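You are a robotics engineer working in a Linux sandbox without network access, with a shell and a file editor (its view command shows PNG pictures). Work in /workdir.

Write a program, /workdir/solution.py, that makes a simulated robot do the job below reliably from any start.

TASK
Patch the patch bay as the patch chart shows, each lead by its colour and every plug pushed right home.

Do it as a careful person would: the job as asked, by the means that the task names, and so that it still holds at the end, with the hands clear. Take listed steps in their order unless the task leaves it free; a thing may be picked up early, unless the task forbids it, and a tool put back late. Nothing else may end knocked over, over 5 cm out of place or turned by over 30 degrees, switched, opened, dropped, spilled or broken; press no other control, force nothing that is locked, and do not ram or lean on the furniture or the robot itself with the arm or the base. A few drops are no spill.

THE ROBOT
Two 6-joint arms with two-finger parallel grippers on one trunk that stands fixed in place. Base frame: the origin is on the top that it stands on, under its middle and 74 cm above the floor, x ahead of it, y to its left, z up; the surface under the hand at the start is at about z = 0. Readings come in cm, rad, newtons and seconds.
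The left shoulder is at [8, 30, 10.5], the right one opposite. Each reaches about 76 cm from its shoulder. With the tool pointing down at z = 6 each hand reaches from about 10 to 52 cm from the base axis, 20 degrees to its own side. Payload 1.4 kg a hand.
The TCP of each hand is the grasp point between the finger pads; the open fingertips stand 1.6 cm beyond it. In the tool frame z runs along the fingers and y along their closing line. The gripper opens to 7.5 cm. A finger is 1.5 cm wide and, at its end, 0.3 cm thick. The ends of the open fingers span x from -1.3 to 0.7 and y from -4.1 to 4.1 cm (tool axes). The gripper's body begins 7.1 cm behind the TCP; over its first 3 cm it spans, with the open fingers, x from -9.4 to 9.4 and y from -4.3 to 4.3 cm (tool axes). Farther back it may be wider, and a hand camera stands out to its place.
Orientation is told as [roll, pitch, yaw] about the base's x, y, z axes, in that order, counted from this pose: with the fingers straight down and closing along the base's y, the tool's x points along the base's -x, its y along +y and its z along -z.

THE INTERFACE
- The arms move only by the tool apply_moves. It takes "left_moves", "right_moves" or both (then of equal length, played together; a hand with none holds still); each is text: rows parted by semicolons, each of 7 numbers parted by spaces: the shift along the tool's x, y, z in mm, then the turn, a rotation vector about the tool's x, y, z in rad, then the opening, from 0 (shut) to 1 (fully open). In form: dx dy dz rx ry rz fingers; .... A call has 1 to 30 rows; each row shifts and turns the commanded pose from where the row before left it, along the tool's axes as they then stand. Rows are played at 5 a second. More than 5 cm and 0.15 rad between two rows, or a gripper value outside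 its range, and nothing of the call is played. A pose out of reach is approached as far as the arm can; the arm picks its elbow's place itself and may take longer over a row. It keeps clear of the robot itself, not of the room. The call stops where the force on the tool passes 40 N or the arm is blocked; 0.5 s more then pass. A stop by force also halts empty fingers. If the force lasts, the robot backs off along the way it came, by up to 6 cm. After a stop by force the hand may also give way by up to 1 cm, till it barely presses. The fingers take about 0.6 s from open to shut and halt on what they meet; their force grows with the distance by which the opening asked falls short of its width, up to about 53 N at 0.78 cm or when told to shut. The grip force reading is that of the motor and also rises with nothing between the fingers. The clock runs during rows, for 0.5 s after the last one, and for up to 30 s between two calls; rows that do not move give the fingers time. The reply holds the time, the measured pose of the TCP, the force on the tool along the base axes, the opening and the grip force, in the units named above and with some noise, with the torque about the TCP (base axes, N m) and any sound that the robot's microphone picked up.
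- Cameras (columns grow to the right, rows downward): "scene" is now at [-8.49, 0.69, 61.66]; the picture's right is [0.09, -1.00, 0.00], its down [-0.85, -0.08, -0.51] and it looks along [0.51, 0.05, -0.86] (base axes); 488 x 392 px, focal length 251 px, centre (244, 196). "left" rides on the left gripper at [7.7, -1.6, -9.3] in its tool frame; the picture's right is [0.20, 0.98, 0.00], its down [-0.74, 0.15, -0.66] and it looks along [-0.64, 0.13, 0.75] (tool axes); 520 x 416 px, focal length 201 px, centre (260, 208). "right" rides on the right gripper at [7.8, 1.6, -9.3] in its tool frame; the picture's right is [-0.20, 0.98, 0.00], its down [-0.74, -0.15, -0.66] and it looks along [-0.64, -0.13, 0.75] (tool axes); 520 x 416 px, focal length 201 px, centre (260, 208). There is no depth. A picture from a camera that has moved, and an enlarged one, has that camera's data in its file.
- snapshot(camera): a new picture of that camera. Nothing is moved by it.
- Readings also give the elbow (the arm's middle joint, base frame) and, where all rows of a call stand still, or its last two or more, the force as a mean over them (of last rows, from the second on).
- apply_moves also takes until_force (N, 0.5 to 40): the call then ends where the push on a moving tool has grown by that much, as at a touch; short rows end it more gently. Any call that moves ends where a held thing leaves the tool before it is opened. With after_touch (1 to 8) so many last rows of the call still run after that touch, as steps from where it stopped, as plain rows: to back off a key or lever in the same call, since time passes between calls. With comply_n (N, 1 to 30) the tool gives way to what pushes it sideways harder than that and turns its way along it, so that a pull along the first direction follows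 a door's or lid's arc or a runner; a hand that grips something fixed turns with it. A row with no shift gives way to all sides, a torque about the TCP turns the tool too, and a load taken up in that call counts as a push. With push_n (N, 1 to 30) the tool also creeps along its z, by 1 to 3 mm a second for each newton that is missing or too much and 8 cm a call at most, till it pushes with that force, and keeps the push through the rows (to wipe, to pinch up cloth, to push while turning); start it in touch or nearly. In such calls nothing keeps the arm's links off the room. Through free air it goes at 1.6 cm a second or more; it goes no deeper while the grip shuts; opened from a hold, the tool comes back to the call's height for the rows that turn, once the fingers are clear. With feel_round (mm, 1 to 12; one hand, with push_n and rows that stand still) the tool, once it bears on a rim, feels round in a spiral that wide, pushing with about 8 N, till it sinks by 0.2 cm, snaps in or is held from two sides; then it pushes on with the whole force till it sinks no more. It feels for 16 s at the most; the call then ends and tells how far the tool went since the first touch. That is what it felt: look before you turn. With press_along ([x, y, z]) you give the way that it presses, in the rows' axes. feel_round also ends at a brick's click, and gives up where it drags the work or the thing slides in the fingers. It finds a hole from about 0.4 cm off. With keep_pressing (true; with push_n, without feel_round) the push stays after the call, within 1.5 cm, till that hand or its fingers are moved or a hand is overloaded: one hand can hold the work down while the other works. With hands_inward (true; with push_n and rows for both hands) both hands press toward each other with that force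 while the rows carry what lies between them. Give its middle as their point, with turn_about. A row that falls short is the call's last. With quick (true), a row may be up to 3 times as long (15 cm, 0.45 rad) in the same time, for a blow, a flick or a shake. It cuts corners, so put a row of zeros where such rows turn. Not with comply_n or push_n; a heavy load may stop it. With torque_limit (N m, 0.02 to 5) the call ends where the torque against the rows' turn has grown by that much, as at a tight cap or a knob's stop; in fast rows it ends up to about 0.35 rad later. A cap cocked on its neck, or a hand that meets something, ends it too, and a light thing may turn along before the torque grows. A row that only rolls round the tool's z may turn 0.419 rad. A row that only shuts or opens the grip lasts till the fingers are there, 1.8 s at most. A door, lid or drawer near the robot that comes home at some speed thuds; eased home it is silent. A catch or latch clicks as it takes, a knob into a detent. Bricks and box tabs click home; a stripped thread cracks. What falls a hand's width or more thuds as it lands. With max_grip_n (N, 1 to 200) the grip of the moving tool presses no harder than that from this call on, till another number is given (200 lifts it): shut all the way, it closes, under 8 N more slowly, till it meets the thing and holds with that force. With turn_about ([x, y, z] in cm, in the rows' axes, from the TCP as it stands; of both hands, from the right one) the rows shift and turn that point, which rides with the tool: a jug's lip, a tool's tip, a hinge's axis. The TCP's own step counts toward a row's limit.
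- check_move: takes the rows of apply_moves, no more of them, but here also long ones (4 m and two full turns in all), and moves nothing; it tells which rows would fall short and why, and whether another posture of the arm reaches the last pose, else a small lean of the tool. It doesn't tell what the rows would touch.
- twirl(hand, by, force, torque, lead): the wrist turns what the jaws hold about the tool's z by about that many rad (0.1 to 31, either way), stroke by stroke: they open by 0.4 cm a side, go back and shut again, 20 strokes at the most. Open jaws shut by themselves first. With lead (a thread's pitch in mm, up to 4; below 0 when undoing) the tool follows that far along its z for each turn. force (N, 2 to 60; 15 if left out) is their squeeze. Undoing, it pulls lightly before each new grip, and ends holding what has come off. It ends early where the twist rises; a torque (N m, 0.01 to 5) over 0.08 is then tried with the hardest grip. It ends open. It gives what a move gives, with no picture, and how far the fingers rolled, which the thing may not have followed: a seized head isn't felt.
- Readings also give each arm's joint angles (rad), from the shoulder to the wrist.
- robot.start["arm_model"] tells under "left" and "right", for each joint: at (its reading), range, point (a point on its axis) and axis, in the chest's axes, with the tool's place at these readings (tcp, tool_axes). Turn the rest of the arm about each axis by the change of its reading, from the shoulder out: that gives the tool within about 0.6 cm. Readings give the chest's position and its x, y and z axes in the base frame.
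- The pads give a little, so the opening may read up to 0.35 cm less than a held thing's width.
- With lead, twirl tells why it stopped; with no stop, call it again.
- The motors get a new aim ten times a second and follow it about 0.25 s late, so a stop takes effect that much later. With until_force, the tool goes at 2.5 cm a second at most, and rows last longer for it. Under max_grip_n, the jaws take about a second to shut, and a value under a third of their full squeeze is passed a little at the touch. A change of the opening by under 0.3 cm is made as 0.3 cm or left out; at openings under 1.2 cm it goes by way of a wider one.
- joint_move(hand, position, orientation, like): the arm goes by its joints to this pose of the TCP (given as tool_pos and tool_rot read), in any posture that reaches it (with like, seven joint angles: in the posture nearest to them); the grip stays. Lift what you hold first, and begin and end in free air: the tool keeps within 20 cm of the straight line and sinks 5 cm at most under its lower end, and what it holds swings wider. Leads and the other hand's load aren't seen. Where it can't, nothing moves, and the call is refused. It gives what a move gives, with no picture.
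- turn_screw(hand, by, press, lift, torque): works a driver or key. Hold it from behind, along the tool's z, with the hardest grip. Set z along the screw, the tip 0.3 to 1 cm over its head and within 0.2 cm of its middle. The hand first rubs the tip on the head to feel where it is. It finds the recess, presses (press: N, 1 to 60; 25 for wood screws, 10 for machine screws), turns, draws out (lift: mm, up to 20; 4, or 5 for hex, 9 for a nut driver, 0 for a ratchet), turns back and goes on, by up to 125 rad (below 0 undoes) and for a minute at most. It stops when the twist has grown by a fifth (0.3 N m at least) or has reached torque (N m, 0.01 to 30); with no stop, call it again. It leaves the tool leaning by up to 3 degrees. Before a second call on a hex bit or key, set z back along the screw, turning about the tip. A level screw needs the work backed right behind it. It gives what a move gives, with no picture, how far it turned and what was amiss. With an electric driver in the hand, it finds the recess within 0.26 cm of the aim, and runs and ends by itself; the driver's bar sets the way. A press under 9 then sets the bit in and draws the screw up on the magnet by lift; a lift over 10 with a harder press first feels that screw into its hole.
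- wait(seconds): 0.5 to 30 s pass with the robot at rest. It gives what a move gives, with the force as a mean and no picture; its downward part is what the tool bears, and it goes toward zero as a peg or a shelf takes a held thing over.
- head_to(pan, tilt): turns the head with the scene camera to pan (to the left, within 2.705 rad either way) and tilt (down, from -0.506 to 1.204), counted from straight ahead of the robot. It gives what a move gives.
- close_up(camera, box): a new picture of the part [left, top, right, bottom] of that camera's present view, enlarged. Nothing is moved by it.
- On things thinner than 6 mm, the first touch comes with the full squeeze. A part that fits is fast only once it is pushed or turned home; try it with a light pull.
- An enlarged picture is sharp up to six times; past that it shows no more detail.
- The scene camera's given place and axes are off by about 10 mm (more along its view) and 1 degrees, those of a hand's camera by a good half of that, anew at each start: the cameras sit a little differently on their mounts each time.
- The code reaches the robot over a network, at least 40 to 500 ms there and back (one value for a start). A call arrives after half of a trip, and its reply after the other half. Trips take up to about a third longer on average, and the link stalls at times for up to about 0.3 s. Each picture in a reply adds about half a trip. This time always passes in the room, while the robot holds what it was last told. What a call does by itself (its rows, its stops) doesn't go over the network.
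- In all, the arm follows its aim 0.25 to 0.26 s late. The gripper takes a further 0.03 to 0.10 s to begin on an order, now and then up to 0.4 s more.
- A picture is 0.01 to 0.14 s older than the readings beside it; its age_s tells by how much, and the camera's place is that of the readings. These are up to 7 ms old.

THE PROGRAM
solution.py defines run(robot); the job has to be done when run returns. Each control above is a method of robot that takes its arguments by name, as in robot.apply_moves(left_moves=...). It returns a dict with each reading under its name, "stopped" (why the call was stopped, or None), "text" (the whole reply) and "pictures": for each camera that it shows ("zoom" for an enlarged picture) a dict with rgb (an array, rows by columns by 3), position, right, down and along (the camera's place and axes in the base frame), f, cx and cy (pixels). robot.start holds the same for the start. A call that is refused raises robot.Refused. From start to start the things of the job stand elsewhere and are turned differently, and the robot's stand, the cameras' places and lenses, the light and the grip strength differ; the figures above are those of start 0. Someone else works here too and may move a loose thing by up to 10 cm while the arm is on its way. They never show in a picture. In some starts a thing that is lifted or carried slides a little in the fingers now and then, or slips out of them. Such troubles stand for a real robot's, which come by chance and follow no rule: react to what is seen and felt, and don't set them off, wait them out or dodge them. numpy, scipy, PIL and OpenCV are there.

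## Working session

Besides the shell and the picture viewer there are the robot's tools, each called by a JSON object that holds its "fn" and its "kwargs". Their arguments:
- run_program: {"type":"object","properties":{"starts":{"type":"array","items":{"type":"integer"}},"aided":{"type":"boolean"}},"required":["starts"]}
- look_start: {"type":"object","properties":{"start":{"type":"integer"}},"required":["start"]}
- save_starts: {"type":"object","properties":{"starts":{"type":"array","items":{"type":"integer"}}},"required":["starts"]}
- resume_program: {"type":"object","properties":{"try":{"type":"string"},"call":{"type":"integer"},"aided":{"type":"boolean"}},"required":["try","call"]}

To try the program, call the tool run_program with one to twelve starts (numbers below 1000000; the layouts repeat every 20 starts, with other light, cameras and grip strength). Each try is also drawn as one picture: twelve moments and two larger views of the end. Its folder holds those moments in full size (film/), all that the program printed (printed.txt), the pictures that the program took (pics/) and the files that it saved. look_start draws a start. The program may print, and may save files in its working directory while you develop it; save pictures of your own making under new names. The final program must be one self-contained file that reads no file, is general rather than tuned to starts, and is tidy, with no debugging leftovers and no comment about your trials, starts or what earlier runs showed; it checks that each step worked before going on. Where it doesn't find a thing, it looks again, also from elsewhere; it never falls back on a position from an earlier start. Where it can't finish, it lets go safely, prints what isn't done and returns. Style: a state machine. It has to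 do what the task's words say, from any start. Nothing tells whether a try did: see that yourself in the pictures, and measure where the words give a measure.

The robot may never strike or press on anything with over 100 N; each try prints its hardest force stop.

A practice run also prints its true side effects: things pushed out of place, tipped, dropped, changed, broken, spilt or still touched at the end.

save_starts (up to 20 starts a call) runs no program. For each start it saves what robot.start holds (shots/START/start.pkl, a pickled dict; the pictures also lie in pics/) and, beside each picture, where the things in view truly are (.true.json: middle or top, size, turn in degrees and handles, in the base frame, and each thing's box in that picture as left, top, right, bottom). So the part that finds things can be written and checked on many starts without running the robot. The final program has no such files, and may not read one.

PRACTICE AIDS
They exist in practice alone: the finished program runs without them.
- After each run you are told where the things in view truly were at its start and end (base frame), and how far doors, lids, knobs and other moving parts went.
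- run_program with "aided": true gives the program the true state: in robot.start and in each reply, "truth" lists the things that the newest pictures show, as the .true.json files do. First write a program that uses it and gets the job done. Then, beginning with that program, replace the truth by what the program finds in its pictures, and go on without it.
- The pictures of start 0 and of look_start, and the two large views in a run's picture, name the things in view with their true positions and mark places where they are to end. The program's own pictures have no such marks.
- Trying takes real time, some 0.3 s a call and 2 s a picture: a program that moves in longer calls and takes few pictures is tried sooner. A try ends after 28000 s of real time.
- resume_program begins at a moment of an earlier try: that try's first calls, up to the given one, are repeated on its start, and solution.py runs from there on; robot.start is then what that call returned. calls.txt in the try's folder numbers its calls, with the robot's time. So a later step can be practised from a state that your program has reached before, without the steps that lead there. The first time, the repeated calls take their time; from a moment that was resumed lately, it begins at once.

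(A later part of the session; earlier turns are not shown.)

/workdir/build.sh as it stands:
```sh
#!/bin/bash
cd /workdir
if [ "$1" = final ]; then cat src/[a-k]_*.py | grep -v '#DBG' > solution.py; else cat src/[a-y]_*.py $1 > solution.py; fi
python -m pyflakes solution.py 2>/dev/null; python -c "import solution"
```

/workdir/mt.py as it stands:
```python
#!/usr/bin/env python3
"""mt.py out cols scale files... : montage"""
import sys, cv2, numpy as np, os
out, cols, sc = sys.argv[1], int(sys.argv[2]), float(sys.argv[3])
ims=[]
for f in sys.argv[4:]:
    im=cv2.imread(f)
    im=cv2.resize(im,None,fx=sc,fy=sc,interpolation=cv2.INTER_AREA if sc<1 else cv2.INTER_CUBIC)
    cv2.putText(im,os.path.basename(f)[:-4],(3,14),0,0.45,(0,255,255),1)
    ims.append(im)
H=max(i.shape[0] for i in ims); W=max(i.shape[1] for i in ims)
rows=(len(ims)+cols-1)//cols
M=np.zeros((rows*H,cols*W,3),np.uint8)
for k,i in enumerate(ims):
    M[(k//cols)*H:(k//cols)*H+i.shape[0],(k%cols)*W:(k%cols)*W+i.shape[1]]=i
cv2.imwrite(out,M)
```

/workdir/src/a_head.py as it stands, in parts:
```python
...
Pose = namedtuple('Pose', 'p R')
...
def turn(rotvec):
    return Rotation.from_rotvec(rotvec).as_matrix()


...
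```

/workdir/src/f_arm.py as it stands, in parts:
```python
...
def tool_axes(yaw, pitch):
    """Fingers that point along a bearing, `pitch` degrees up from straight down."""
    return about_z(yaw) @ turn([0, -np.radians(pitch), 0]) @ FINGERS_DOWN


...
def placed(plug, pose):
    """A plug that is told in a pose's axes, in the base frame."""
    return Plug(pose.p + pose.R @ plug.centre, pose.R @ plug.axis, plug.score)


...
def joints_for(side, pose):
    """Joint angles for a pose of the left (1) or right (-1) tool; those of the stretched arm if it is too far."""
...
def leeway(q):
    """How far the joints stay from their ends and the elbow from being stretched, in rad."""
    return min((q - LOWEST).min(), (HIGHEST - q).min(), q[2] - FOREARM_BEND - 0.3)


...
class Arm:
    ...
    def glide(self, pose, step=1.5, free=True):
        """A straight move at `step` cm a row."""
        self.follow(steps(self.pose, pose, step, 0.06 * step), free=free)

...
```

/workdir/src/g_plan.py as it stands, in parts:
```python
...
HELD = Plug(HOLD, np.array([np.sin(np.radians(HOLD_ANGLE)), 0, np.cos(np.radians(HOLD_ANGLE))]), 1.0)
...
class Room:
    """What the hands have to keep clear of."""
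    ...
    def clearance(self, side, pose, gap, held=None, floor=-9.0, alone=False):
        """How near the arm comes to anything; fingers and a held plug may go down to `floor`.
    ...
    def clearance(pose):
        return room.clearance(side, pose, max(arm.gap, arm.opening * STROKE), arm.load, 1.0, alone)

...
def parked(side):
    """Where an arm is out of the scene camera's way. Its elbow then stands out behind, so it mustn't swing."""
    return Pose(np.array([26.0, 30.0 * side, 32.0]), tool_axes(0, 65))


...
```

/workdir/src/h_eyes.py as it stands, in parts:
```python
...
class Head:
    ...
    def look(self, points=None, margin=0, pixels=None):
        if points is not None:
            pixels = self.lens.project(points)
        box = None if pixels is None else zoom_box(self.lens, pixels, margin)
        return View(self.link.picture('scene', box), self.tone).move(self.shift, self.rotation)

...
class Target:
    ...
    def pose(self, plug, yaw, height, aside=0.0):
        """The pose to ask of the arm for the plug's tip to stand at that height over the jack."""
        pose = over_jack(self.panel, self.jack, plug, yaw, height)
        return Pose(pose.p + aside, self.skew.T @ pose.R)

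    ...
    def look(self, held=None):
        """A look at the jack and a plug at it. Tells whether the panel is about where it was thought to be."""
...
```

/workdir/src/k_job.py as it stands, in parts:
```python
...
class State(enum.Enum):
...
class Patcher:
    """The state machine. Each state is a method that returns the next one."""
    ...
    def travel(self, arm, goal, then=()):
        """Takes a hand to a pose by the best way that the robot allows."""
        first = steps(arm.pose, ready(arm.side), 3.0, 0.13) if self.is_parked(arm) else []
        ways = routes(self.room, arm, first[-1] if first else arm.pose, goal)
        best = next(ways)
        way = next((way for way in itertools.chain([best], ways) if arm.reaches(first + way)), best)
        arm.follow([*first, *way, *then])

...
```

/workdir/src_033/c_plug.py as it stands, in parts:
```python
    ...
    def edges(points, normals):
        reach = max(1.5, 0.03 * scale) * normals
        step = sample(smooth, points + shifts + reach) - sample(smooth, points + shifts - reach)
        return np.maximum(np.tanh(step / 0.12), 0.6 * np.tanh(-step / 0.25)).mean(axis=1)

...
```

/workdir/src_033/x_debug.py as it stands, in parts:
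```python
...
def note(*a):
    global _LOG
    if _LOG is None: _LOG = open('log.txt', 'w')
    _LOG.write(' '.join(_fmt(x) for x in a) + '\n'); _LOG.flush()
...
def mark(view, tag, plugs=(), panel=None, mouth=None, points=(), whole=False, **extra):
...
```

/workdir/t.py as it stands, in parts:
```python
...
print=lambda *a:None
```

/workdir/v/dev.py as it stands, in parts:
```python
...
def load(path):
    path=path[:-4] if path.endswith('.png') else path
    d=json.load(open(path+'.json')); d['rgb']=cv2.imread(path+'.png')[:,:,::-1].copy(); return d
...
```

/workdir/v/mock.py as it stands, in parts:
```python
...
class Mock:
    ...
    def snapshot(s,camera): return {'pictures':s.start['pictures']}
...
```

View /workdir/v/a.png

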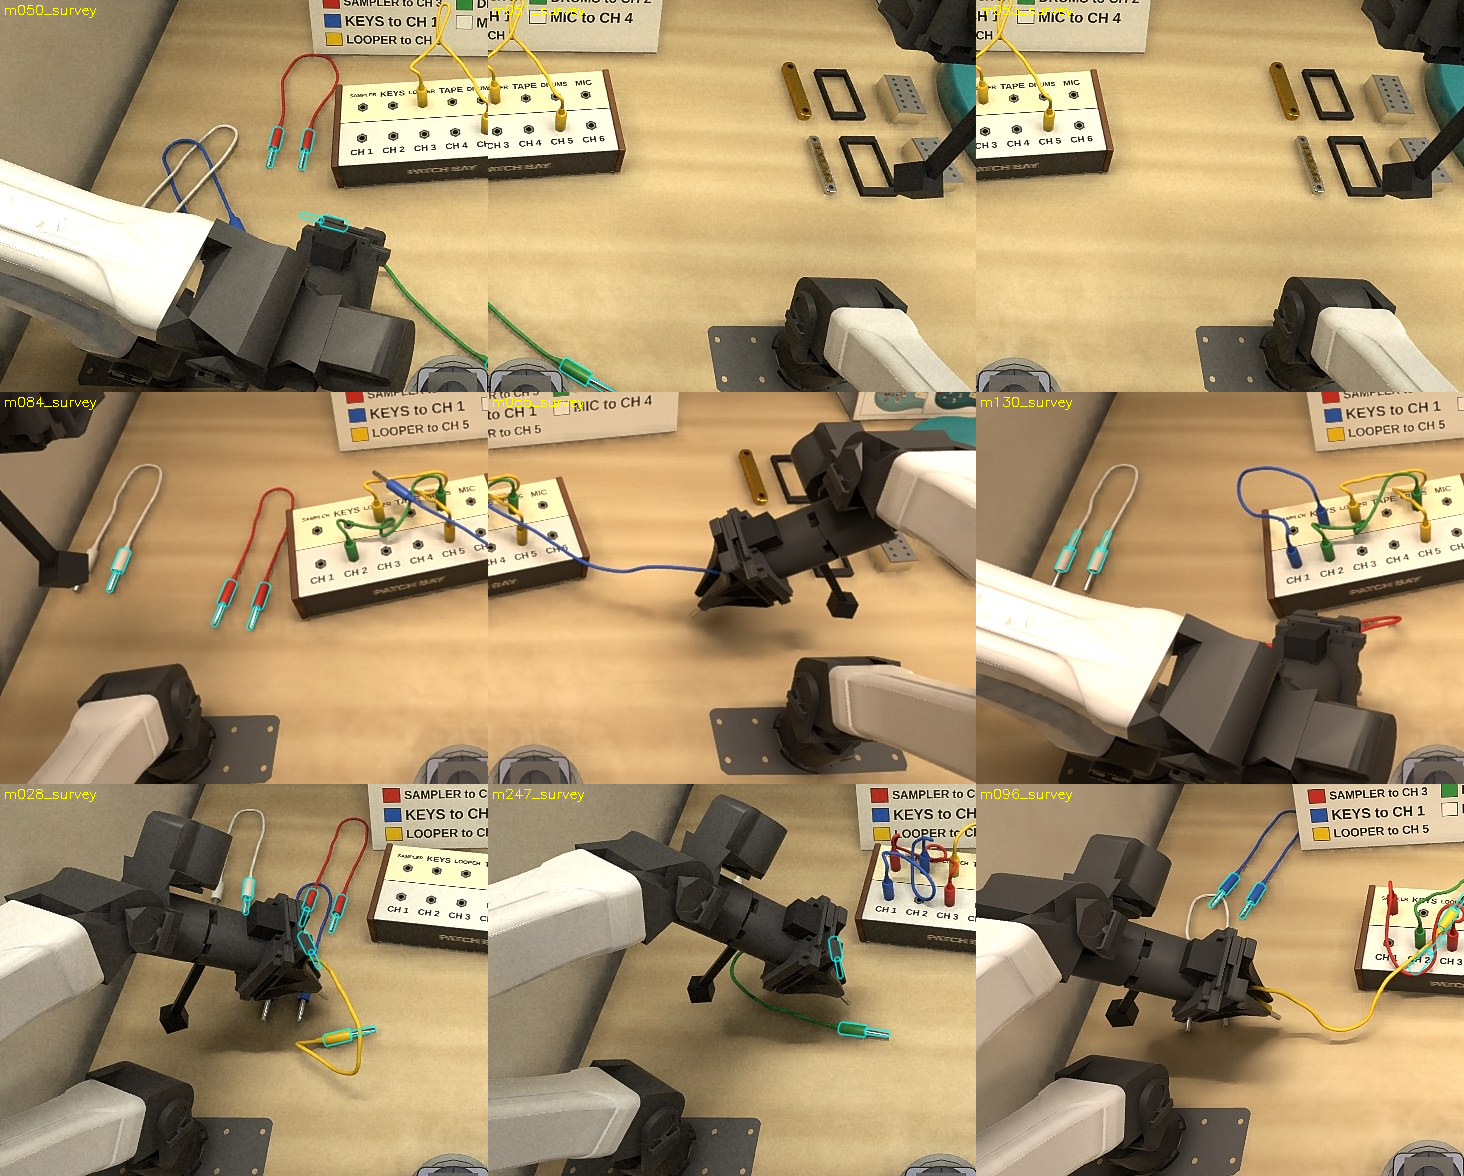

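```bash
cd /workdir && cat > v/t28.py <<'E'
exec(open('/workdir/v/dev.py').read())
class A: pass
T=A(); T.side=-1; G=A(); G.side=1; G.pose=parked(1); G.gap=T.gap=1.3; G.load=None; T.load=HELD; T.pose=parked(-1)
room=Room({1:G,-1:T}); room.edges=[(42,0),(-90,0)]; room.board=Pose(np.array([57.,0,13.5]),turn([0,.45,0])); room.bay=Pose(np.array([31.,0,5.8]),np.eye(3))
print('T: least pitch with leeway>0.1, yaw 60 / 85')
for z in (26,30,34,38):
  for x in (14,18,22):
    row=[]
    for y in (-12,-6,0,6):
      for yaw in (30,60,85):
        ok=[p for p in range(0,100,5) if leeway(joints_for(-1,Pose(np.array([x,y,z]),tool_axes(yaw,p))))>0.1 and room.clearance(-1,Pose(np.array([x,y,z]),tool_axes(yaw,p)),1.3,HELD,alone=True)>1.5]
        row.append('%2d-%2d'%(ok[0],ok[-1]) if ok else '  -  ')
      row.append('|')
    print(z,x,*row)
print('G: yaws at pitch 75, z 12')
for wall in (42,50):
  room.edges[0]=(wall,0)
  for x in (10,14,18,22,26):
    row=[]
    for y in (-18,-12,-6,0,6,12,18):
        ok=[a for a in range(-135,-29,5) if leeway(joints_for(1,Pose(np.array([x,y,12]),tool_axes(a,75))))>0.1 and room.clearance(1,Pose(np.array([x,y,12]),tool_axes(a,75)),3,alone=True)>1.0]
        row.append('%4d %4d |'%(ok[0],ok[-1]) if ok else '    -     |')
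    print(wall,x,*row)
E
python3 v/t28.py; python3 - <<'E'
import json,glob
t=json.load(open(glob.glob('/workdir/shots/0/pics/*scene*.true.json')[0]))['things']
print(t[0],t[1])
E
```

```text
T: least pitch with leeway>0.1, yaw 60 / 85
26 14 45-75 30-90 35-95 | 40-65 30-95 30-95 |   -   30-40 25-95 |   -     -   30-95 |
26 18 35-95 30-95 35-95 | 35-95 25-95 30-95 | 90-95 25-95 30-95 | 95-95 30-95 30-95 |
26 22 30-95 30-95 35-95 | 30-95 25-95 30-95 | 30-95 30-95 30-95 | 35-95 30-95 30-95 |
30 14   -   40-95 45-95 | 50-65 35-95 35-95 |   -   35-40 35-95 |   -     -   35-95 |
30 18 45-95 40-95 45-95 | 45-95 35-95 40-95 | 90-95 35-95 35-95 | 95-95 35-95 40-95 |
30 22 40-95 40-95 50-95 | 40-95 35-95 40-95 | 40-95 35-95 40-95 | 45-95 40-95 40-95 |
34 14   -   50-95 55-95 | 65-65 45-95 45-95 |   -     -   45-95 |   -     -   45-95 |
34 18 55-95 45-95 55-95 | 55-95 45-95 45-95 | 90-95 45-95 45-95 | 95-95 45-95 45-95 |
34 22 50-95 45-95 60-95 | 50-95 45-95 50-95 | 50-95 45-95 45-95 | 55-95 45-95 45-95 |
38 14   -   55-95 60-95 |   -   55-95 55-95 |   -     -   50-95 |   -     -   50-95 |
38 18 65-95 55-95 65-95 | 60-95 50-95 55-95 | 90-95 50-95 50-95 | 95-95 55-95 55-95 |
38 22 55-95 55-95 70-95 | 55-95 50-95 55-95 | 55-95 50-95 55-95 | 60-95 55-95 55-95 |
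G: yaws at pitch 75, z 12
42 10 -135  -30 | -135  -95 | -135 -130 | -135 -130 | -135 -135 |     -     |     -     |
42 14 -130  -30 | -130  -75 | -130 -100 | -130 -120 | -130 -120 | -110 -105 |     -     |
42 18 -105  -30 | -105  -30 | -105  -50 |     -     | -120 -110 | -105  -90 |     -     |
42 22  -90  -30 |  -90  -30 |  -90  -30 |     -     | -115 -100 | -105  -80 |  -80  -70 |
42 26  -70  -30 |  -70  -30 |  -70  -30 |     -     | -115  -85 | -100  -70 |  -85  -45 |
50 10 -135  -30 | -135  -95 | -135 -130 | -135 -125 | -135 -115 |     -     |     -     |
50 14 -130  -30 | -130  -75 | -130  -75 | -130  -90 | -130  -30 | -110 -105 |     -     |
50 18 -105  -30 | -105  -30 | -105  -50 | -105  -35 | -120  -85 | -105  -85 |     -     |
50 22  -90  -30 |  -90  -30 |  -90  -30 |  -90  -30 | -115  -70 | -105  -60 |  -80  -70 |
50 26  -70  -30 |  -70  -30 |  -70  -30 |  -70  -30 | -115  -30 | -100  -45 |  -85  -35 |
{'name': 'red lead', 'centre': [45.4, 23.0, 0.3], 'corners': [[39.1, 21.2, 0.7], [47.5, 17.0, 0.2], [49.9, 25.1, 0.2], [44.4, 28.5, 0.2]], 'top_z': 0.7, 'box': [171, 124, 210, 150]} {'name': 'red plug', 'centre': [35.0, 24.9, 0.7], 'size': [1.4, 1.4, 7.2], 'yaw': -80.0, 'tilt': 90, 'foot_top_z': [0.0, 1.4], 'box': [173, 150, 179, 170]}
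```

```bash
cd /workdir && cat > t.py <<'E'
print=lambda *a:None
_choose=Patcher.choose
def _c(self,wanted):
    x=self.room.bay.p[0]; k=int(self.link.robot.start['left_tool_pos'][0]*100)%4
    note('pickcolour',k)
    return _choose(self,[['white','red','yellow','white'][k]]) or _choose(self,wanted)
Patcher.choose=_c
def truth(self,r):
    return [(t['name'][:3],t['centre'],t.get('yaw'),t.get('tilt')) for t in r.get('truth',[]) if t['name'].startswith(self.colour)]
def shots(self,tag,n=4):
    for k in range(n):
        r=self.link.robot.snapshot(camera='scene'); tr=r.get('truth'); tr=tr['things'] if isinstance(tr,dict) else tr
        note('T',tag,r.get('clock'),[(t['name'][-4:],t['centre'],t.get('yaw'),t.get('tilt')) for t in tr or [] if t['name'].startswith(self.colour)])
    mark(self.head.look(np.array([[x,y,z] for x,z in ((10,0),(26,30)) for y in (-22,22)])),tag+'H')
    mark(self.giver.look().placed(self.giver.pose),tag+'G'); mark(self.taker.look().placed(self.taker.pose),tag+'T')
def _draw(self):
    T,G=self.taker,self.giver; s=G.side
    shots(self,'take',1)
    self.travel(T,Pose(np.array([20,-4*s,34.]),tool_axes(70*s,50)))
    shots(self,'up',6)
    self.travel(G,Pose(np.array([22,9*s,12.]),tool_axes(-100*s,75)))
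    shots(self,'G',2)
    self.travel(T,Pose(np.array([20,-4*s,36.]),tool_axes(70*s,85)))
    shots(self,'p85',3)
    T.glide(Pose(T.pose.p,T.pose.R@turn([0,0,1.4*s])),2.0)
    shots(self,'roll',3)
    T.glide(Pose(T.pose.p,T.pose.R@turn([0,0,-2.8*s])),2.0)
    shots(self,'roll2',3)
    return State.DONE
Patcher.draw=_draw
_recover=Patcher.recover
Patcher.recover=lambda self: State.DONE if sum(self.setbacks.values())>=3 else _recover(self)
_take=Patcher.take
E
./build.sh t.py
```

```text
(no output)
```

{"fn": "run_program", "kwargs": {"starts": [50,53,56,51], "aided": true}}

```text
start 50: the program ran to its end; ended at 95 s after 91 calls; force stops 0; side effects: pb red a is still touched; pb red lead is still touched; picture: runs/037_start50/film.png
truly, at the start (base frame, cm): red lead middle [46.1, 25.8, 0.5]; red plug middle [38.9, 23.5, 0.7], turned -72.0 degrees; red plug middle [40.2, 19.3, 0.7], turned -72.0 degrees; blue lead middle [36.6, 28.6, 0.3]; blue plug middle [25.8, 32.8, 0.7], turned -100.0 degrees; blue plug middle [25.0, 28.5, 0.7], turned -100.0 degrees; yellow lead middle [51.0, -19.5, 0.3]; yellow plug middle [39.5, -17.6, 0.7], turned -89.0 degrees; yellow plug middle [39.6, -22.0, 0.7], turned -89.0 degrees; green lead middle [31.2, -25.0, 0.3]; green plug middle [21.0, -19.5, 0.7], turned -107.0 degrees; green plug middle [19.7, -23.7, 0.7], turned -107.0 degrees; white lead middle [28.4, 46.1, 0.3]; tailpiece middle [43.1, -39.0, 0.7], turned -90.0 degrees; guitar bridge middle [30.5, -39.0, 0.7], turned -90.0 degrees; pickup ring middle [42.7, -45.3, 0.5], turned -90.0 degrees
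truly, at the end (base frame, cm): red lead middle [22.9, -2.8, 33.5]; red plug middle [20.7, -3.4, 36.1], turned -149.0 degrees; red plug middle [26.2, -1.5, 22.1], turned -136.0 degrees; blue lead middle [36.6, 28.6, 0.3]; blue plug middle [25.8, 32.8, 0.7], turned -100.0 degrees; blue plug middle [25.0, 28.5, 0.7], turned -100.0 degrees; green lead middle [31.2, -25.0, 0.3]; green plug middle [21.0, -19.5, 0.7], turned -107.0 degrees; green plug middle [19.7, -23.7, 0.7], turned -107.0 degrees; white lead middle [28.4, 46.1, 0.3]; white plug middle [17.1, 42.7, 0.7], turned -53.0 degrees; white plug middle [19.7, 39.2, 0.7], turned -53.0 degrees; patch bay middle [30.7, 0.7, 3.0], turned -96.0 degrees; patch chart middle [59.4, 6.7, 13.3], turned -87.0 degrees

start 53: the program ran to its end; ended at 179 s after 173 calls; force stops 0; side effects: pb yellow b is still touched; pb yellow lead is still touched; picture: runs/037_start53/film.png
truly, at the start (base frame, cm): red lead middle [52.8, 15.9, 0.3]; red plug middle [43.6, 23.0, 0.7], turned -117.0 degrees; red plug middle [41.6, 19.1, 0.7], turned -117.0 degrees; blue lead middle [33.7, 28.6, 0.3]; blue plug middle [22.2, 30.2, 0.7], turned -87.0 degrees; blue plug middle [22.4, 25.8, 0.7], turned -87.0 degrees; yellow lead middle [43.3, -21.1, 0.3]; yellow plug middle [34.9, -17.9, 0.7], turned -125.0 degrees; yellow plug middle [32.4, -21.5, 0.7], turned -125.0 degrees; green lead middle [29.2, -33.6, 0.3]; green plug middle [21.0, -25.6, 0.7], turned -127.0 degrees; green plug middle [18.3, -29.1, 0.7], turned -127.0 degrees; white lead middle [34.4, 38.1, 0.3]; white plug middle [22.9, 36.7, 0.7], turned -94.0 degrees; tailpiece middle [43.1, -39.0, 0.7], turned -90.0 degrees; guitar bridge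 middle [30.5, -39.0, 0.7], turned -90.0 degrees
truly, at the end (base frame, cm): red lead middle [52.8, 15.9, 0.3]; red plug middle [43.6, 23.0, 0.7], turned -117.0 degrees; red plug middle [41.6, 19.1, 0.7], turned -117.0 degrees; blue lead middle [33.7, 28.6, 0.3]; blue plug middle [22.2, 30.2, 0.7], turned -87.0 degrees; blue plug middle [22.4, 25.8, 0.7], turned -87.0 degrees; yellow lead middle [22.2, 3.7, 30.8]; yellow plug middle [21.9, 2.5, 14.5], turned 135.0 degrees; yellow plug middle [21.8, 4.2, 35.7], turned 22.0 degrees; green lead middle [29.2, -33.6, 0.3]; green plug middle [21.0, -25.6, 0.7], turned -127.0 degrees; green plug middle [18.3, -29.1, 0.7], turned -127.0 degrees; white lead middle [34.4, 38.1, 0.3]; white plug middle [23.2, 41.1, 0.7], turned -94.0 degrees; white plug middle [22.9, 36.7, 0.7], turned -94.0 degrees; patch bay middle [29.1, 1.5, 3.0], turned -92.0 degrees

start 56: the program ran to its end; ended at 167 s after 131 calls; force stops 0; side effects: pb yellow b is still touched; pb yellow lead is still touched; picture: runs/037_start56/film.png
truly, at the start (base frame, cm): red lead middle [49.3, 16.3, 0.3]; red plug middle [41.6, 19.8, 0.7], turned -115.0 degrees; red plug middle [39.8, 15.8, 0.7], turned -115.0 degrees; blue lead middle [39.4, 19.4, 0.3]; blue plug middle [28.5, 23.6, 0.7], turned -100.0 degrees; blue plug middle [27.8, 19.2, 0.7], turned -100.0 degrees; yellow lead middle [50.9, -27.1, 0.3]; yellow plug middle [39.5, -24.7, 0.7], turned -91.0 degrees; yellow plug middle [39.4, -29.1, 0.7], turned -91.0 degrees; green lead middle [37.3, -25.4, 0.3]; green plug middle [26.0, -27.9, 0.7], turned -67.0 degrees; green plug middle [27.8, -32.0, 0.7], turned -67.0 degrees; white lead middle [27.9,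 30.6, 0.3]; white plug middle [16.4, 30.9, 0.7], turned -102.0 degrees; tailpiece middle [43.1, -44.0, 0.7], turned -90.0 degrees; guitar bridge middle [30.5, -44.0, 0.7], turned -90.0 degrees
truly, at the end (base frame, cm): red lead middle [49.3, 16.3, 0.3]; red plug middle [41.6, 19.8, 0.7], turned -115.0 degrees; red plug middle [39.8, 15.8, 0.7], turned -115.0 degrees; blue lead middle [39.4, 19.4, 0.3]; blue plug middle [28.5, 23.6, 0.7], turned -100.0 degrees; blue plug middle [27.8, 19.2, 0.7], turned -100.0 degrees; yellow lead middle [19.9, 1.2, 27.7]; yellow plug middle [21.5, 1.3, 8.7], turned 53.0 degrees; yellow plug middle [18.7, 2.4, 34.5], turned 8.0 degrees; green lead middle [34.9, -25.8, 0.3]; green plug middle [23.2, -23.9, 0.7], turned -87.0 degrees; green plug middle [23.9, -29.8, 0.7], turned -85.0 degrees; white lead middle [27.9, 30.6, 0.3]; white plug middle [17.3, 35.1, 0.7], turned -102.0 degrees; white plug middle [16.4, 30.9, 0.7], turned -102.0 degrees; patch bay middle [29.3, -1.8, 3.0], turned -90.0 degrees

start 51: the program ran to its end; ended at 107 s after 92 calls; force stops 0; side effects: pb red a is still touched; pb red lead is still touched; picture: runs/037_start51/film.png
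truly, at the start (base frame, cm): red lead middle [47.5, 21.9, 0.3]; red plug middle [37.2, 24.0, 0.7], turned -94.0 degrees; red plug middle [36.9, 19.6, 0.7], turned -94.0 degrees; blue lead middle [50.3, 30.4, 0.3]; blue plug middle [38.9, 33.1, 0.7], turned -92.0 degrees; blue plug middle [38.8, 28.7, 0.7], turned -92.0 degrees; yellow lead middle [44.9, -20.2, 0.3]; yellow plug middle [33.9, -18.4, 0.7], turned -90.0 degrees; yellow plug middle [33.9, -22.8, 0.7], turned -90.0 degrees; green lead middle [47.5, -35.2, 0.3]; green plug middle [38.5, -28.3, 0.7], turned -122.0 degrees; green plug middle [36.2, -32.0, 0.7], turned -122.0 degrees; white lead middle [27.4, 26.3, 0.3]; white plug middle [16.4, 30.1, 0.7], turned -98.0 degrees; white plug middle [15.8, 25.7, 0.7], turned -98.0 degrees; tailpiece middle [43.1, -39.0, 0.7], turned -90.0 degrees
truly, at the end (base frame, cm): red lead middle [22.9, -4.5, 29.4]; red plug middle [21.6, -3.6, 35.0], turned -161.0 degrees; red plug middle [24.2, -5.6, 12.5], turned 19.0 degrees; blue lead middle [50.3, 30.4, 0.3]; blue plug middle [38.9, 33.1, 0.7], turned -92.0 degrees; blue plug middle [38.8, 28.7, 0.7], turned -92.0 degrees; green lead middle [47.5, -35.2, 0.3]; white lead middle [27.4, 27.2, 0.4]; white plug middle [16.7, 30.0, 0.7], turned -92.0 degrees; white plug middle [15.4, 27.1, 0.7], turned -94.0 degrees; patch bay middle [31.6, 0.5, 3.0], turned -107.0 degrees; patch chart middle [61.4, 1.7, 13.3], turned -93.0 degrees
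```

```bash
cd /workdir; python3 sm.py 037; for s in 50 53 56 51; do echo "# $s"; grep -E "^T " runs/037_start$s/log.txt | sed -E 's/\(lead \([^)]*\) None None\)//' | cut -c1-170; done; ls runs/037_start5?/*G.jpg | head -30
```

```text
## 037_start50
 t13 #6 red OF TA DR
 seated 0
## 037_start51
 t14 #6 red OF TA DR
 seated 0
## 037_start53
 t14 #6 yellow OF TA DR !!#27 DRAW a move was cut short: stopped in row 15 (left hand): the arm was blocked (forearm on so DR !!#42 DRAW a move was cut short: stopped in row 17 (left hand): the arm was blocked (forearm on so DR !!#57 DRAW a move was cut short: stopped in row 17 (left hand): the arm was blocked (forearm on so
 seated 0
## 037_start56
 t16 #6 yellow OF TA DR !!#21 DRAW a move was cut short: stopped in row 5 (left hand): the arm was blocked (forearm on som DR !!#30 DRAW a move was cut short: stopped in row 5 (left hand): the arm was blocked (forearm on som DR !!#39 DRAW a move was cut short: stopped in row 5 (left hand): the arm was blocked (forearm on som
 seated 0
# 50
T take None ( (plug (18.20 4.00 14.10) 178.00 17) (plug (24.00 11.30 2.10) -116.00 57))
T up None ( (plug (19.90 -3.40 31.60) 164.00 21) (plug (24.20 -0.10 15.50) -155.00 23))
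T up None ( (plug (19.90 -3.40 31.60) 164.00 21) (plug (24.40 -2.10 15.20) -161.00 20))
T up None ( (plug (19.90 -3.40 31.60) 164.00 21) (plug (24.90 -3.10 15.30) -168.00 22))
T up None ( (plug (19.90 -3.40 31.60) 164.00 21) (plug (24.60 -1.40 15.30) -163.00 22))
T up None ( (plug (19.90 -3.40 31.60) 164.00 21) (plug (24.10 -0.80 15.30) -157.00 21))
T up None ( (plug (19.90 -3.40 31.60) 164.00 21) (plug (24.40 -2.20 15.20) -162.00 20))
T G None ( (plug (19.90 -3.40 31.70) 164.00 21) (plug (24.30 -1.90 15.10) -161.00 21))
T G None ( (plug (19.90 -3.40 31.70) 164.00 21) (plug (24.30 -1.90 15.10) -161.00 21))
T p85 None ( (plug (19.80 -2.80 34.80) 163.00 57) (plug (24.60 -1.90 19.00) 155.00 21))
T p85 None ( (plug (19.80 -2.80 34.80) 163.00 57) (plug (24.80 -1.60 19.00) 156.00 21))
T p85 None ( (plug (19.80 -2.80 34.80) 163.00 57) (plug (24.60 -1.70 19.00) 156.00 20))
T roll None ( (plug (19.40 -2.60 36.20) 153.00 82) (plug (21.20 -0.50 19.20) 135.00 20))
T roll None ( (plug (19.40 -2.60 36.20) 153.00 82) (plug (20.80 -0.50 19.20) 135.00 19))
T roll None ( (plug (19.40 -2.60 36.20) 153.00 82) (plug (20.50 -0.40 19.20) 136.00 18))
T roll2 None ( (plug (20.70 -3.40 36.10) -149.00 81) (plug (26.30 -1.50 22.30) -135.00 21))
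T roll2 None ( (plug (20.70 -3.40 36.10) -149.00 81) (plug (26.50 -1.40 22.30) -136.00 22))
T roll2 None ( (plug (20.70 -3.40 36.10) -149.00 81) (plug (26.40 -1.30 22.30) -135.00 22))
# 53
T take None ( (plug (25.90 -15.10 2.40) 47.00 51) (plug (17.30 -4.30 14.10) 5.00 18))
T up None ( (plug (17.70 6.50 9.40) 118.00 12) (plug (19.40 2.90 31.90) 20.00 22))
T up None ( (plug (25.80 6.00 10.00) 93.00 22) (plug (19.40 2.90 31.90) 20.00 22))
T up None ( (plug (17.30 -3.70 10.00) 113.00 39) (plug (19.40 2.90 31.90) 20.00 22))
T up None ( (plug (18.30 5.60 9.20) 118.00 15) (plug (19.40 2.90 31.90) 20.00 22))
T up None ( (plug (25.80 5.40 9.90) 93.00 23) (plug (19.40 2.90 31.90) 20.00 22))
T up None ( (plug (17.40 -1.80 9.40) 114.00 34) (plug (19.40 2.90 31.90) 20.00 22))
T G None ( (plug (20.10 3.30 8.90) 112.00 23) (plug (19.40 2.90 32.00) 20.00 22))
T G None ( (plug (21.10 3.30 8.90) 109.00 24) (plug (19.40 2.90 32.00) 20.00 22))
T p85 None ( (plug (20.70 1.70 13.30) 121.00 23) (plug (19.50 2.70 35.10) 20.00 58))
T p85 None ( (plug (21.30 1.50 13.30) 120.00 24) (plug (19.50 2.70 35.10) 20.00 58))
T p85 None ( (plug (21.60 1.40 13.30) 119.00 25) (plug (19.50 2.70 35.10) 20.00 58))
T roll None ( (plug (17.80 0.20 14.00) 104.00 24) (plug (18.30 2.40 36.30) 31.00 83))
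T roll None ( (plug (18.00 -0.20 13.90) 105.00 25) (plug (18.40 2.40 36.30) 31.00 83))
T roll None ( (plug (17.10 0.30 14.00) 105.00 23) (plug (18.40 2.40 36.30) 31.00 83))
T take None ( (plug (22.40 2.30 13.30) 123.00 24) (plug (20.10 3.40 34.90) 20.00 58))
T up None ( (plug (20.50 3.30 9.10) 112.00 24) (plug (19.30 3.20 32.20) 20.00 22))
T up None ( (plug (20.40 3.30 9.10) 112.00 24) (plug (19.30 3.20 32.20) 20.00 22))
T up None ( (plug (20.70 3.80 9.10) 111.00 23) (plug (19.30 3.20 32.20) 20.00 22))
T up None ( (plug (20.50 3.20 9.10) 112.00 24) (plug (19.30 3.20 32.20) 20.00 22))
T up None ( (plug (20.40 3.40 9.10) 112.00 24) (plug (19.30 3.20 32.20) 20.00 22))
T up None ( (plug (20.70 3.70 9.10) 111.00 23) (plug (19.30 3.20 32.20) 20.00 22))
T G None ( (plug (20.50 3.40 9.10) 112.00 24) (plug (19.30 3.20 32.30) 20.00 22))
T G None ( (plug (20.50 3.40 9.20) 112.00 24) (plug (19.30 3.20 32.30) 20.00 22))
T p85 None ( (plug (20.80 1.50 13.20) 121.00 24) (plug (19.30 2.80 35.00) 20.00 57))
T p85 None ( (plug (21.00 1.70 13.20) 120.00 24) (plug (19.30 2.80 35.00) 20.00 57))
T p85 None ( (plug (21.40 1.70 13.20) 119.00 24) (plug (19.30 2.80 35.00) 20.00 57))
T roll None ( (plug (17.60 -0.10 13.90) 105.00 25) (plug (18.10 2.30 36.30) 33.00 82))
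T roll None ( (plug (17.50 -0.10 13.90) 105.00 24) (plug (18.10 2.30 36.30) 33.00 82))
T roll None ( (plug (17.10 0.20 13.90) 105.00 23) (plug (18.10 2.30 36.30) 33.00 82))
T take None ( (plug (24.10 3.50 13.40) 128.00 24) (plug (21.60 4.10 34.90) 23.00 58))
T up None ( (plug (20.90 3.10 9.10) 112.00 25) (plug (19.60 3.20 32.30) 20.00 22))
T up None ( (plug (20.90 3.70 9.20) 112.00 23) (plug (19.60 3.20 32.30) 20.00 22))
T up None ( (plug (20.90 3.60 9.20) 112.00 23) (plug (19.60 3.20 32.30) 20.00 22))
T up None ( (plug (21.00 3.20 9.10) 112.00 25) (plug (19.60 3.20 32.30) 20.00 22))
T up None ( (plug (20.70 3.60 9.20) 113.00 23) (plug (19.60 3.20 32.30) 20.00 22))
T up None ( (plug (21.10 3.40 9.20) 111.00 24) (plug (19.60 3.20 32.30) 20.00 22))
T G None ( (plug (21.00 3.50 9.20) 112.00 24) (plug (19.60 3.20 32.40) 20.00 22))
T G None ( (plug (20.90 3.50 9.20) 112.00 24) (plug (19.60 3.20 32.40) 20.00 22))
T p85 None ( (plug (20.60 1.70 13.50) 121.00 23) (plug (19.30 2.70 35.30) 20.00 57))
T p85 None ( (plug (21.60 1.60 13.50) 119.00 24) (plug (19.30 2.70 35.30) 20.00 57))
T p85 None ( (plug (21.00 1.50 13.50) 120.00 24) (plug (19.30 2.70 35.30) 20.00 57))
T roll None ( (plug (17.60 -0.10 14.30) 105.00 25) (plug (18.10 2.40 36.70) 30.00 82))
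T roll None ( (plug (17.70 -0.10 14.30) 105.00 25) (plug (18.10 2.40 36.70) 30.00 82))
T roll None ( (plug (17.00 0.30 14.40) 105.00 23) (plug (18.10 2.40 36.70) 30.00 82))
# 56
T take None ( (plug (28.50 -25.50 1.40) 175.00 70) (plug (19.80 -7.60 14.60) -10.00 17))
T up None ( (plug (19.60 -5.50 9.60) 34.00 12) (plug (18.70 2.80 34.50) 6.00 23))
T up None ( (plug (24.40 6.20 9.40) 56.00 13) (plug (18.70 2.80 34.50) 6.00 23))
T up None ( (plug (19.50 -2.20 8.90) 39.00 6) (plug (18.70 2.80 34.50) 6.00 23))
T up None ( (plug (24.00 3.10 9.30) 52.00 11) (plug (18.70 2.80 34.50) 6.00 23))
T up None ( (plug (23.30 0.60 9.40) 48.00 3) (plug (18.70 2.80 34.50) 6.00 23))
T up None ( (plug (23.20 0.60 9.40) 48.00 5) (plug (18.70 2.80 34.50) 6.00 23))
T G None ( (plug (23.30 0.60 9.40) 48.00 4) (plug (18.70 2.80 34.50) 6.00 23))
T G None ( (plug (23.30 0.60 9.40) 48.00 4) (plug (18.70 2.80 34.50) 6.00 23))
T take None ( (plug (21.70 2.00 9.30) 55.00 2) (plug (18.80 2.70 35.00) 8.00 35))
T up None ( (plug (21.70 1.70 7.50) 45.00 4) (plug (19.10 2.30 33.50) 6.00 22))
T up None ( (plug (21.80 0.60 7.50) 44.00 1) (plug (19.10 2.30 33.50) 6.00 22))
T up None ( (plug (21.70 1.70 7.50) 45.00 4) (plug (19.10 2.30 33.50) 6.00 22))
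T up None ( (plug (21.90 0.70 7.50) 44.00 2) (plug (19.10 2.30 33.60) 6.00 22))
T up None ( (plug (21.70 1.50 7.50) 45.00 3) (plug (19.10 2.30 33.60) 6.00 22))
T up None ( (plug (21.90 0.80 7.50) 44.00 2) (plug (19.10 2.30 33.60) 6.00 22))
T G None ( (plug (21.70 1.10 7.60) 44.00 3) (plug (19.10 2.30 33.60) 6.00 22))
T G None ( (plug (21.80 1.20 7.50) 44.00 3) (plug (19.10 2.30 33.60) 6.00 22))
T take None ( (plug (21.90 1.80 8.90) 55.00 3) (plug (18.70 2.40 34.60) 8.00 35))
T up None ( (plug (21.80 1.60 7.40) 45.00 3) (plug (19.10 2.30 33.50) 7.00 21))
T up None ( (plug (22.10 0.60 7.50) 44.00 2) (plug (19.10 2.30 33.50) 7.00 21))
T up None ( (plug (21.80 1.50 7.40) 45.00 3) (plug (19.10 2.30 33.50) 7.00 21))
T up None ( (plug (22.00 0.70 7.50) 44.00 2) (plug (19.10 2.30 33.50) 7.00 21))
T up None ( (plug (21.90 1.50 7.40) 45.00 3) (plug (19.10 2.30 33.50) 7.00 21))
T up None ( (plug (22.10 0.80 7.50) 44.00 2) (plug (19.10 2.30 33.50) 7.00 21))
T G None ( (plug (21.90 1.10 7.50) 45.00 2) (plug (19.00 2.30 33.50) 7.00 22))
T G None ( (plug (21.90 1.10 7.50) 45.00 2) (plug (19.00 2.30 33.50) 7.00 22))
# 51
T take None ( (plug (24.30 9.80 14.60) -173.00 18) (plug (29.20 18.10 2.50) -9.00 48))
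T up None ( (plug (20.30 -3.90 32.00) 161.00 22) (plug (23.80 1.20 6.60) 151.00 6))
T up None ( (plug (20.30 -3.90 32.00) 161.00 22) (plug (22.30 -4.50 6.10) 142.00 7))
T up None ( (plug (20.30 -3.90 32.00) 161.00 22) (plug (23.00 -3.00 6.10) 142.00 4))
T up None ( (plug (20.30 -3.90 32.00) 161.00 22) (plug (23.80 -0.30 6.30) 150.00 4))
T up None ( (plug (20.30 -3.90 32.00) 161.00 22) (plug (22.50 -4.10 6.20) 139.00 6))
T up None ( (plug (20.30 -3.90 32.00) 161.00 22) (plug (23.20 -2.30 6.10) 142.00 3))
T G None ( (plug (20.30 -3.90 32.10) 161.00 22) (plug (23.20 -2.50 6.20) 141.00 3))
T G None ( (plug (20.30 -3.90 32.10) 161.00 22) (plug (23.20 -2.50 6.20) 141.00 3))
T p85 None ( (plug (20.70 -3.10 34.10) 160.00 57) (plug (23.50 -3.40 8.80) 99.00 5))
T p85 None ( (plug (20.70 -3.10 34.10) 160.00 57) (plug (23.40 -3.90 8.80) 98.00 5))
T p85 None ( (plug (20.70 -3.10 34.10) 160.00 57) (plug (23.30 -4.00 8.80) 97.00 5))
T roll None ( (plug (20.10 -3.00 34.50) 128.00 78) (plug (21.80 -3.00 8.10) 105.00 2))
T roll None ( (plug (20.10 -3.00 34.50) 128.00 78) (plug (21.50 -2.80 8.10) 104.00 3))
T roll None ( (plug (20.10 -3.00 34.50) 128.00 78) (plug (21.10 -3.30 8.10) 104.00 4))
T roll2 None ( (plug (21.60 -3.60 35.00) -161.00 81) (plug (24.40 -5.70 12.60) 20.00 3))
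T roll2 None ( (plug (21.60 -3.60 35.00) -161.00 81) (plug (24.00 -5.80 12.60) 19.00 3))
T roll2 None ( (plug (21.60 -3.60 35.00) -161.00 81) (plug (24.20 -6.20 12.60) 19.00 2))
runs/037_start50/m014_takeG.jpg
runs/037_start50/m017_upG.jpg
runs/037_start50/m020_GG.jpg
runs/037_start50/m023_p85G.jpg
runs/037_start50/m026_rollG.jpg
runs/037_start50/m029_roll2G.jpg
runs/037_start51/m014_takeG.jpg
runs/037_start51/m017_upG.jpg
runs/037_start51/m020_GG.jpg
runs/037_start51/m023_p85G.jpg
runs/037_start51/m026_rollG.jpg
runs/037_start51/m029_roll2G.jpg
runs/037_start53/m014_takeG.jpg
runs/037_start53/m017_upG.jpg
runs/037_start53/m020_GG.jpg
runs/037_start53/m023_p85G.jpg
runs/037_start53/m026_rollG.jpg
runs/037_start53/m029_takeG.jpg
runs/037_start53/m032_upG.jpg
runs/037_start53/m035_GG.jpg
runs/037_start53/m038_p85G.jpg
runs/037_start53/m041_rollG.jpg
runs/037_start53/m044_takeG.jpg
runs/037_start53/m047_upG.jpg
runs/037_start53/m050_GG.jpg
runs/037_start53/m053_p85G.jpg
runs/037_start53/m056_rollG.jpg
runs/037_start56/m014_takeG.jpg
runs/037_start56/m017_upG.jpg
runs/037_start56/m020_GG.jpg
```

```bash
cd /workdir && rm -f v/a.png; python3 mt.py v/a.png 4 0.75 runs/037_start50/m0{13,19,20,21}_*.jpg runs/037_start51/m0{13,19,20,21}_*.jpg runs/037_start53/m0{13,19,20,21}_*.jpg runs/037_start56/m0{13,19,20,21}_*.jpg; grep -h "edges\|SETBACK" runs/037_start5[36]/log.txt; grep -h -B3 "SETBACK" runs/037_start5[36]/log.txt | grep " mv " | cut -c1-330 | head -8
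```

```text
edges ((47.43 -0.02) (-90.00 0.00)) board [ 57.76 -11.66  13.5 ] [ 0.9  -0.03 -0.43]
SETBACK DRAW a move was cut short: stopped in row 15 (left hand): the arm was blocked (forearm on something outside); the commanded pose is now the measured one
SETBACK DRAW a move was cut short: stopped in row 17 (left hand): the arm was blocked (forearm on something outside); the commanded pose is now the measured one
SETBACK DRAW a move was cut short: stopped in row 17 (left hand): the arm was blocked (forearm on something outside); the commanded pose is now the measured one
edges ((42.00 -0.00) (-90.00 0.00)) board [59.95 -0.54 13.5 ] [ 0.9  -0.03 -0.43]
SETBACK DRAW a move was cut short: stopped in row 5 (left hand): the arm was blocked (forearm on something outside); the commanded pose is now the measured one
SETBACK DRAW a move was cut short: stopped in row 5 (left hand): the arm was blocked (forearm on something outside); the commanded pose is now the measured one
SETBACK DRAW a move was cut short: stopped in row 5 (left hand): the arm was blocked (forearm on something outside); the commanded pose is now the measured one
  mv 99.3 l [20.16  4.76 35.82] lag [-0.57 -0.17  0.51] F [ 0  1 -1] gap 1.25 the left forearm leant on something, up to 36 N hardest press of base, trunk or arm so far: 35 N stops so far: 1 stopped in row 15 (left hand): the arm was blocked (forearm on something outside); the commanded pose is now the measured one
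  mv 139.0 l [21.41  5.3  35.79] lag [-2.18 -0.83  0.55] F [3 0 2] gap 1.25 the left forearm leant on something, up to 45 N hardest press of base, trunk or arm so far: 44 N stops so far: 2 stopped in row 17 (left hand): the arm was blocked (forearm on something outside); the commanded pose is now the measured one
  mv 179.1 l [21.55  5.35 36.59] lag [-2.16 -0.78  0.12] F [ 0 -1  0] gap 1.25 the left forearm leant on something, up to 44 N hardest press of base, trunk or arm so far: 44 N stops so far: 3 stopped in row 17 (left hand): the arm was blocked (forearm on something outside); the commanded pose is now the measured one
  mv 102.3 l [19.96  4.43 34.89] lag [-0.14 -0.25  1.2 ] F [-1  0 -4] gap 1.26 the left forearm leant on something, up to 22 N stops so far: 1 stopped in row 5 (left hand): the arm was blocked (forearm on something outside); the commanded pose is now the measured one
  mv 134.3 l [19.94  4.1  34.53] lag [-0.12  0.08  1.56] F [-1 -1  0] gap 1.26 the left forearm leant on something, up to 19 N stops so far: 2 stopped in row 5 (left hand): the arm was blocked (forearm on something outside); the commanded pose is now the measured one
  mv 166.4 l [19.92  4.1  34.39] lag [-0.1   0.08  1.7 ] F [-1  0 -4] gap 1.26 the left forearm leant on something, up to 23 N stops so far: 3 stopped in row 5 (left hand): the arm was blocked (forearm on something outside); the commanded pose is now the measured one
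```

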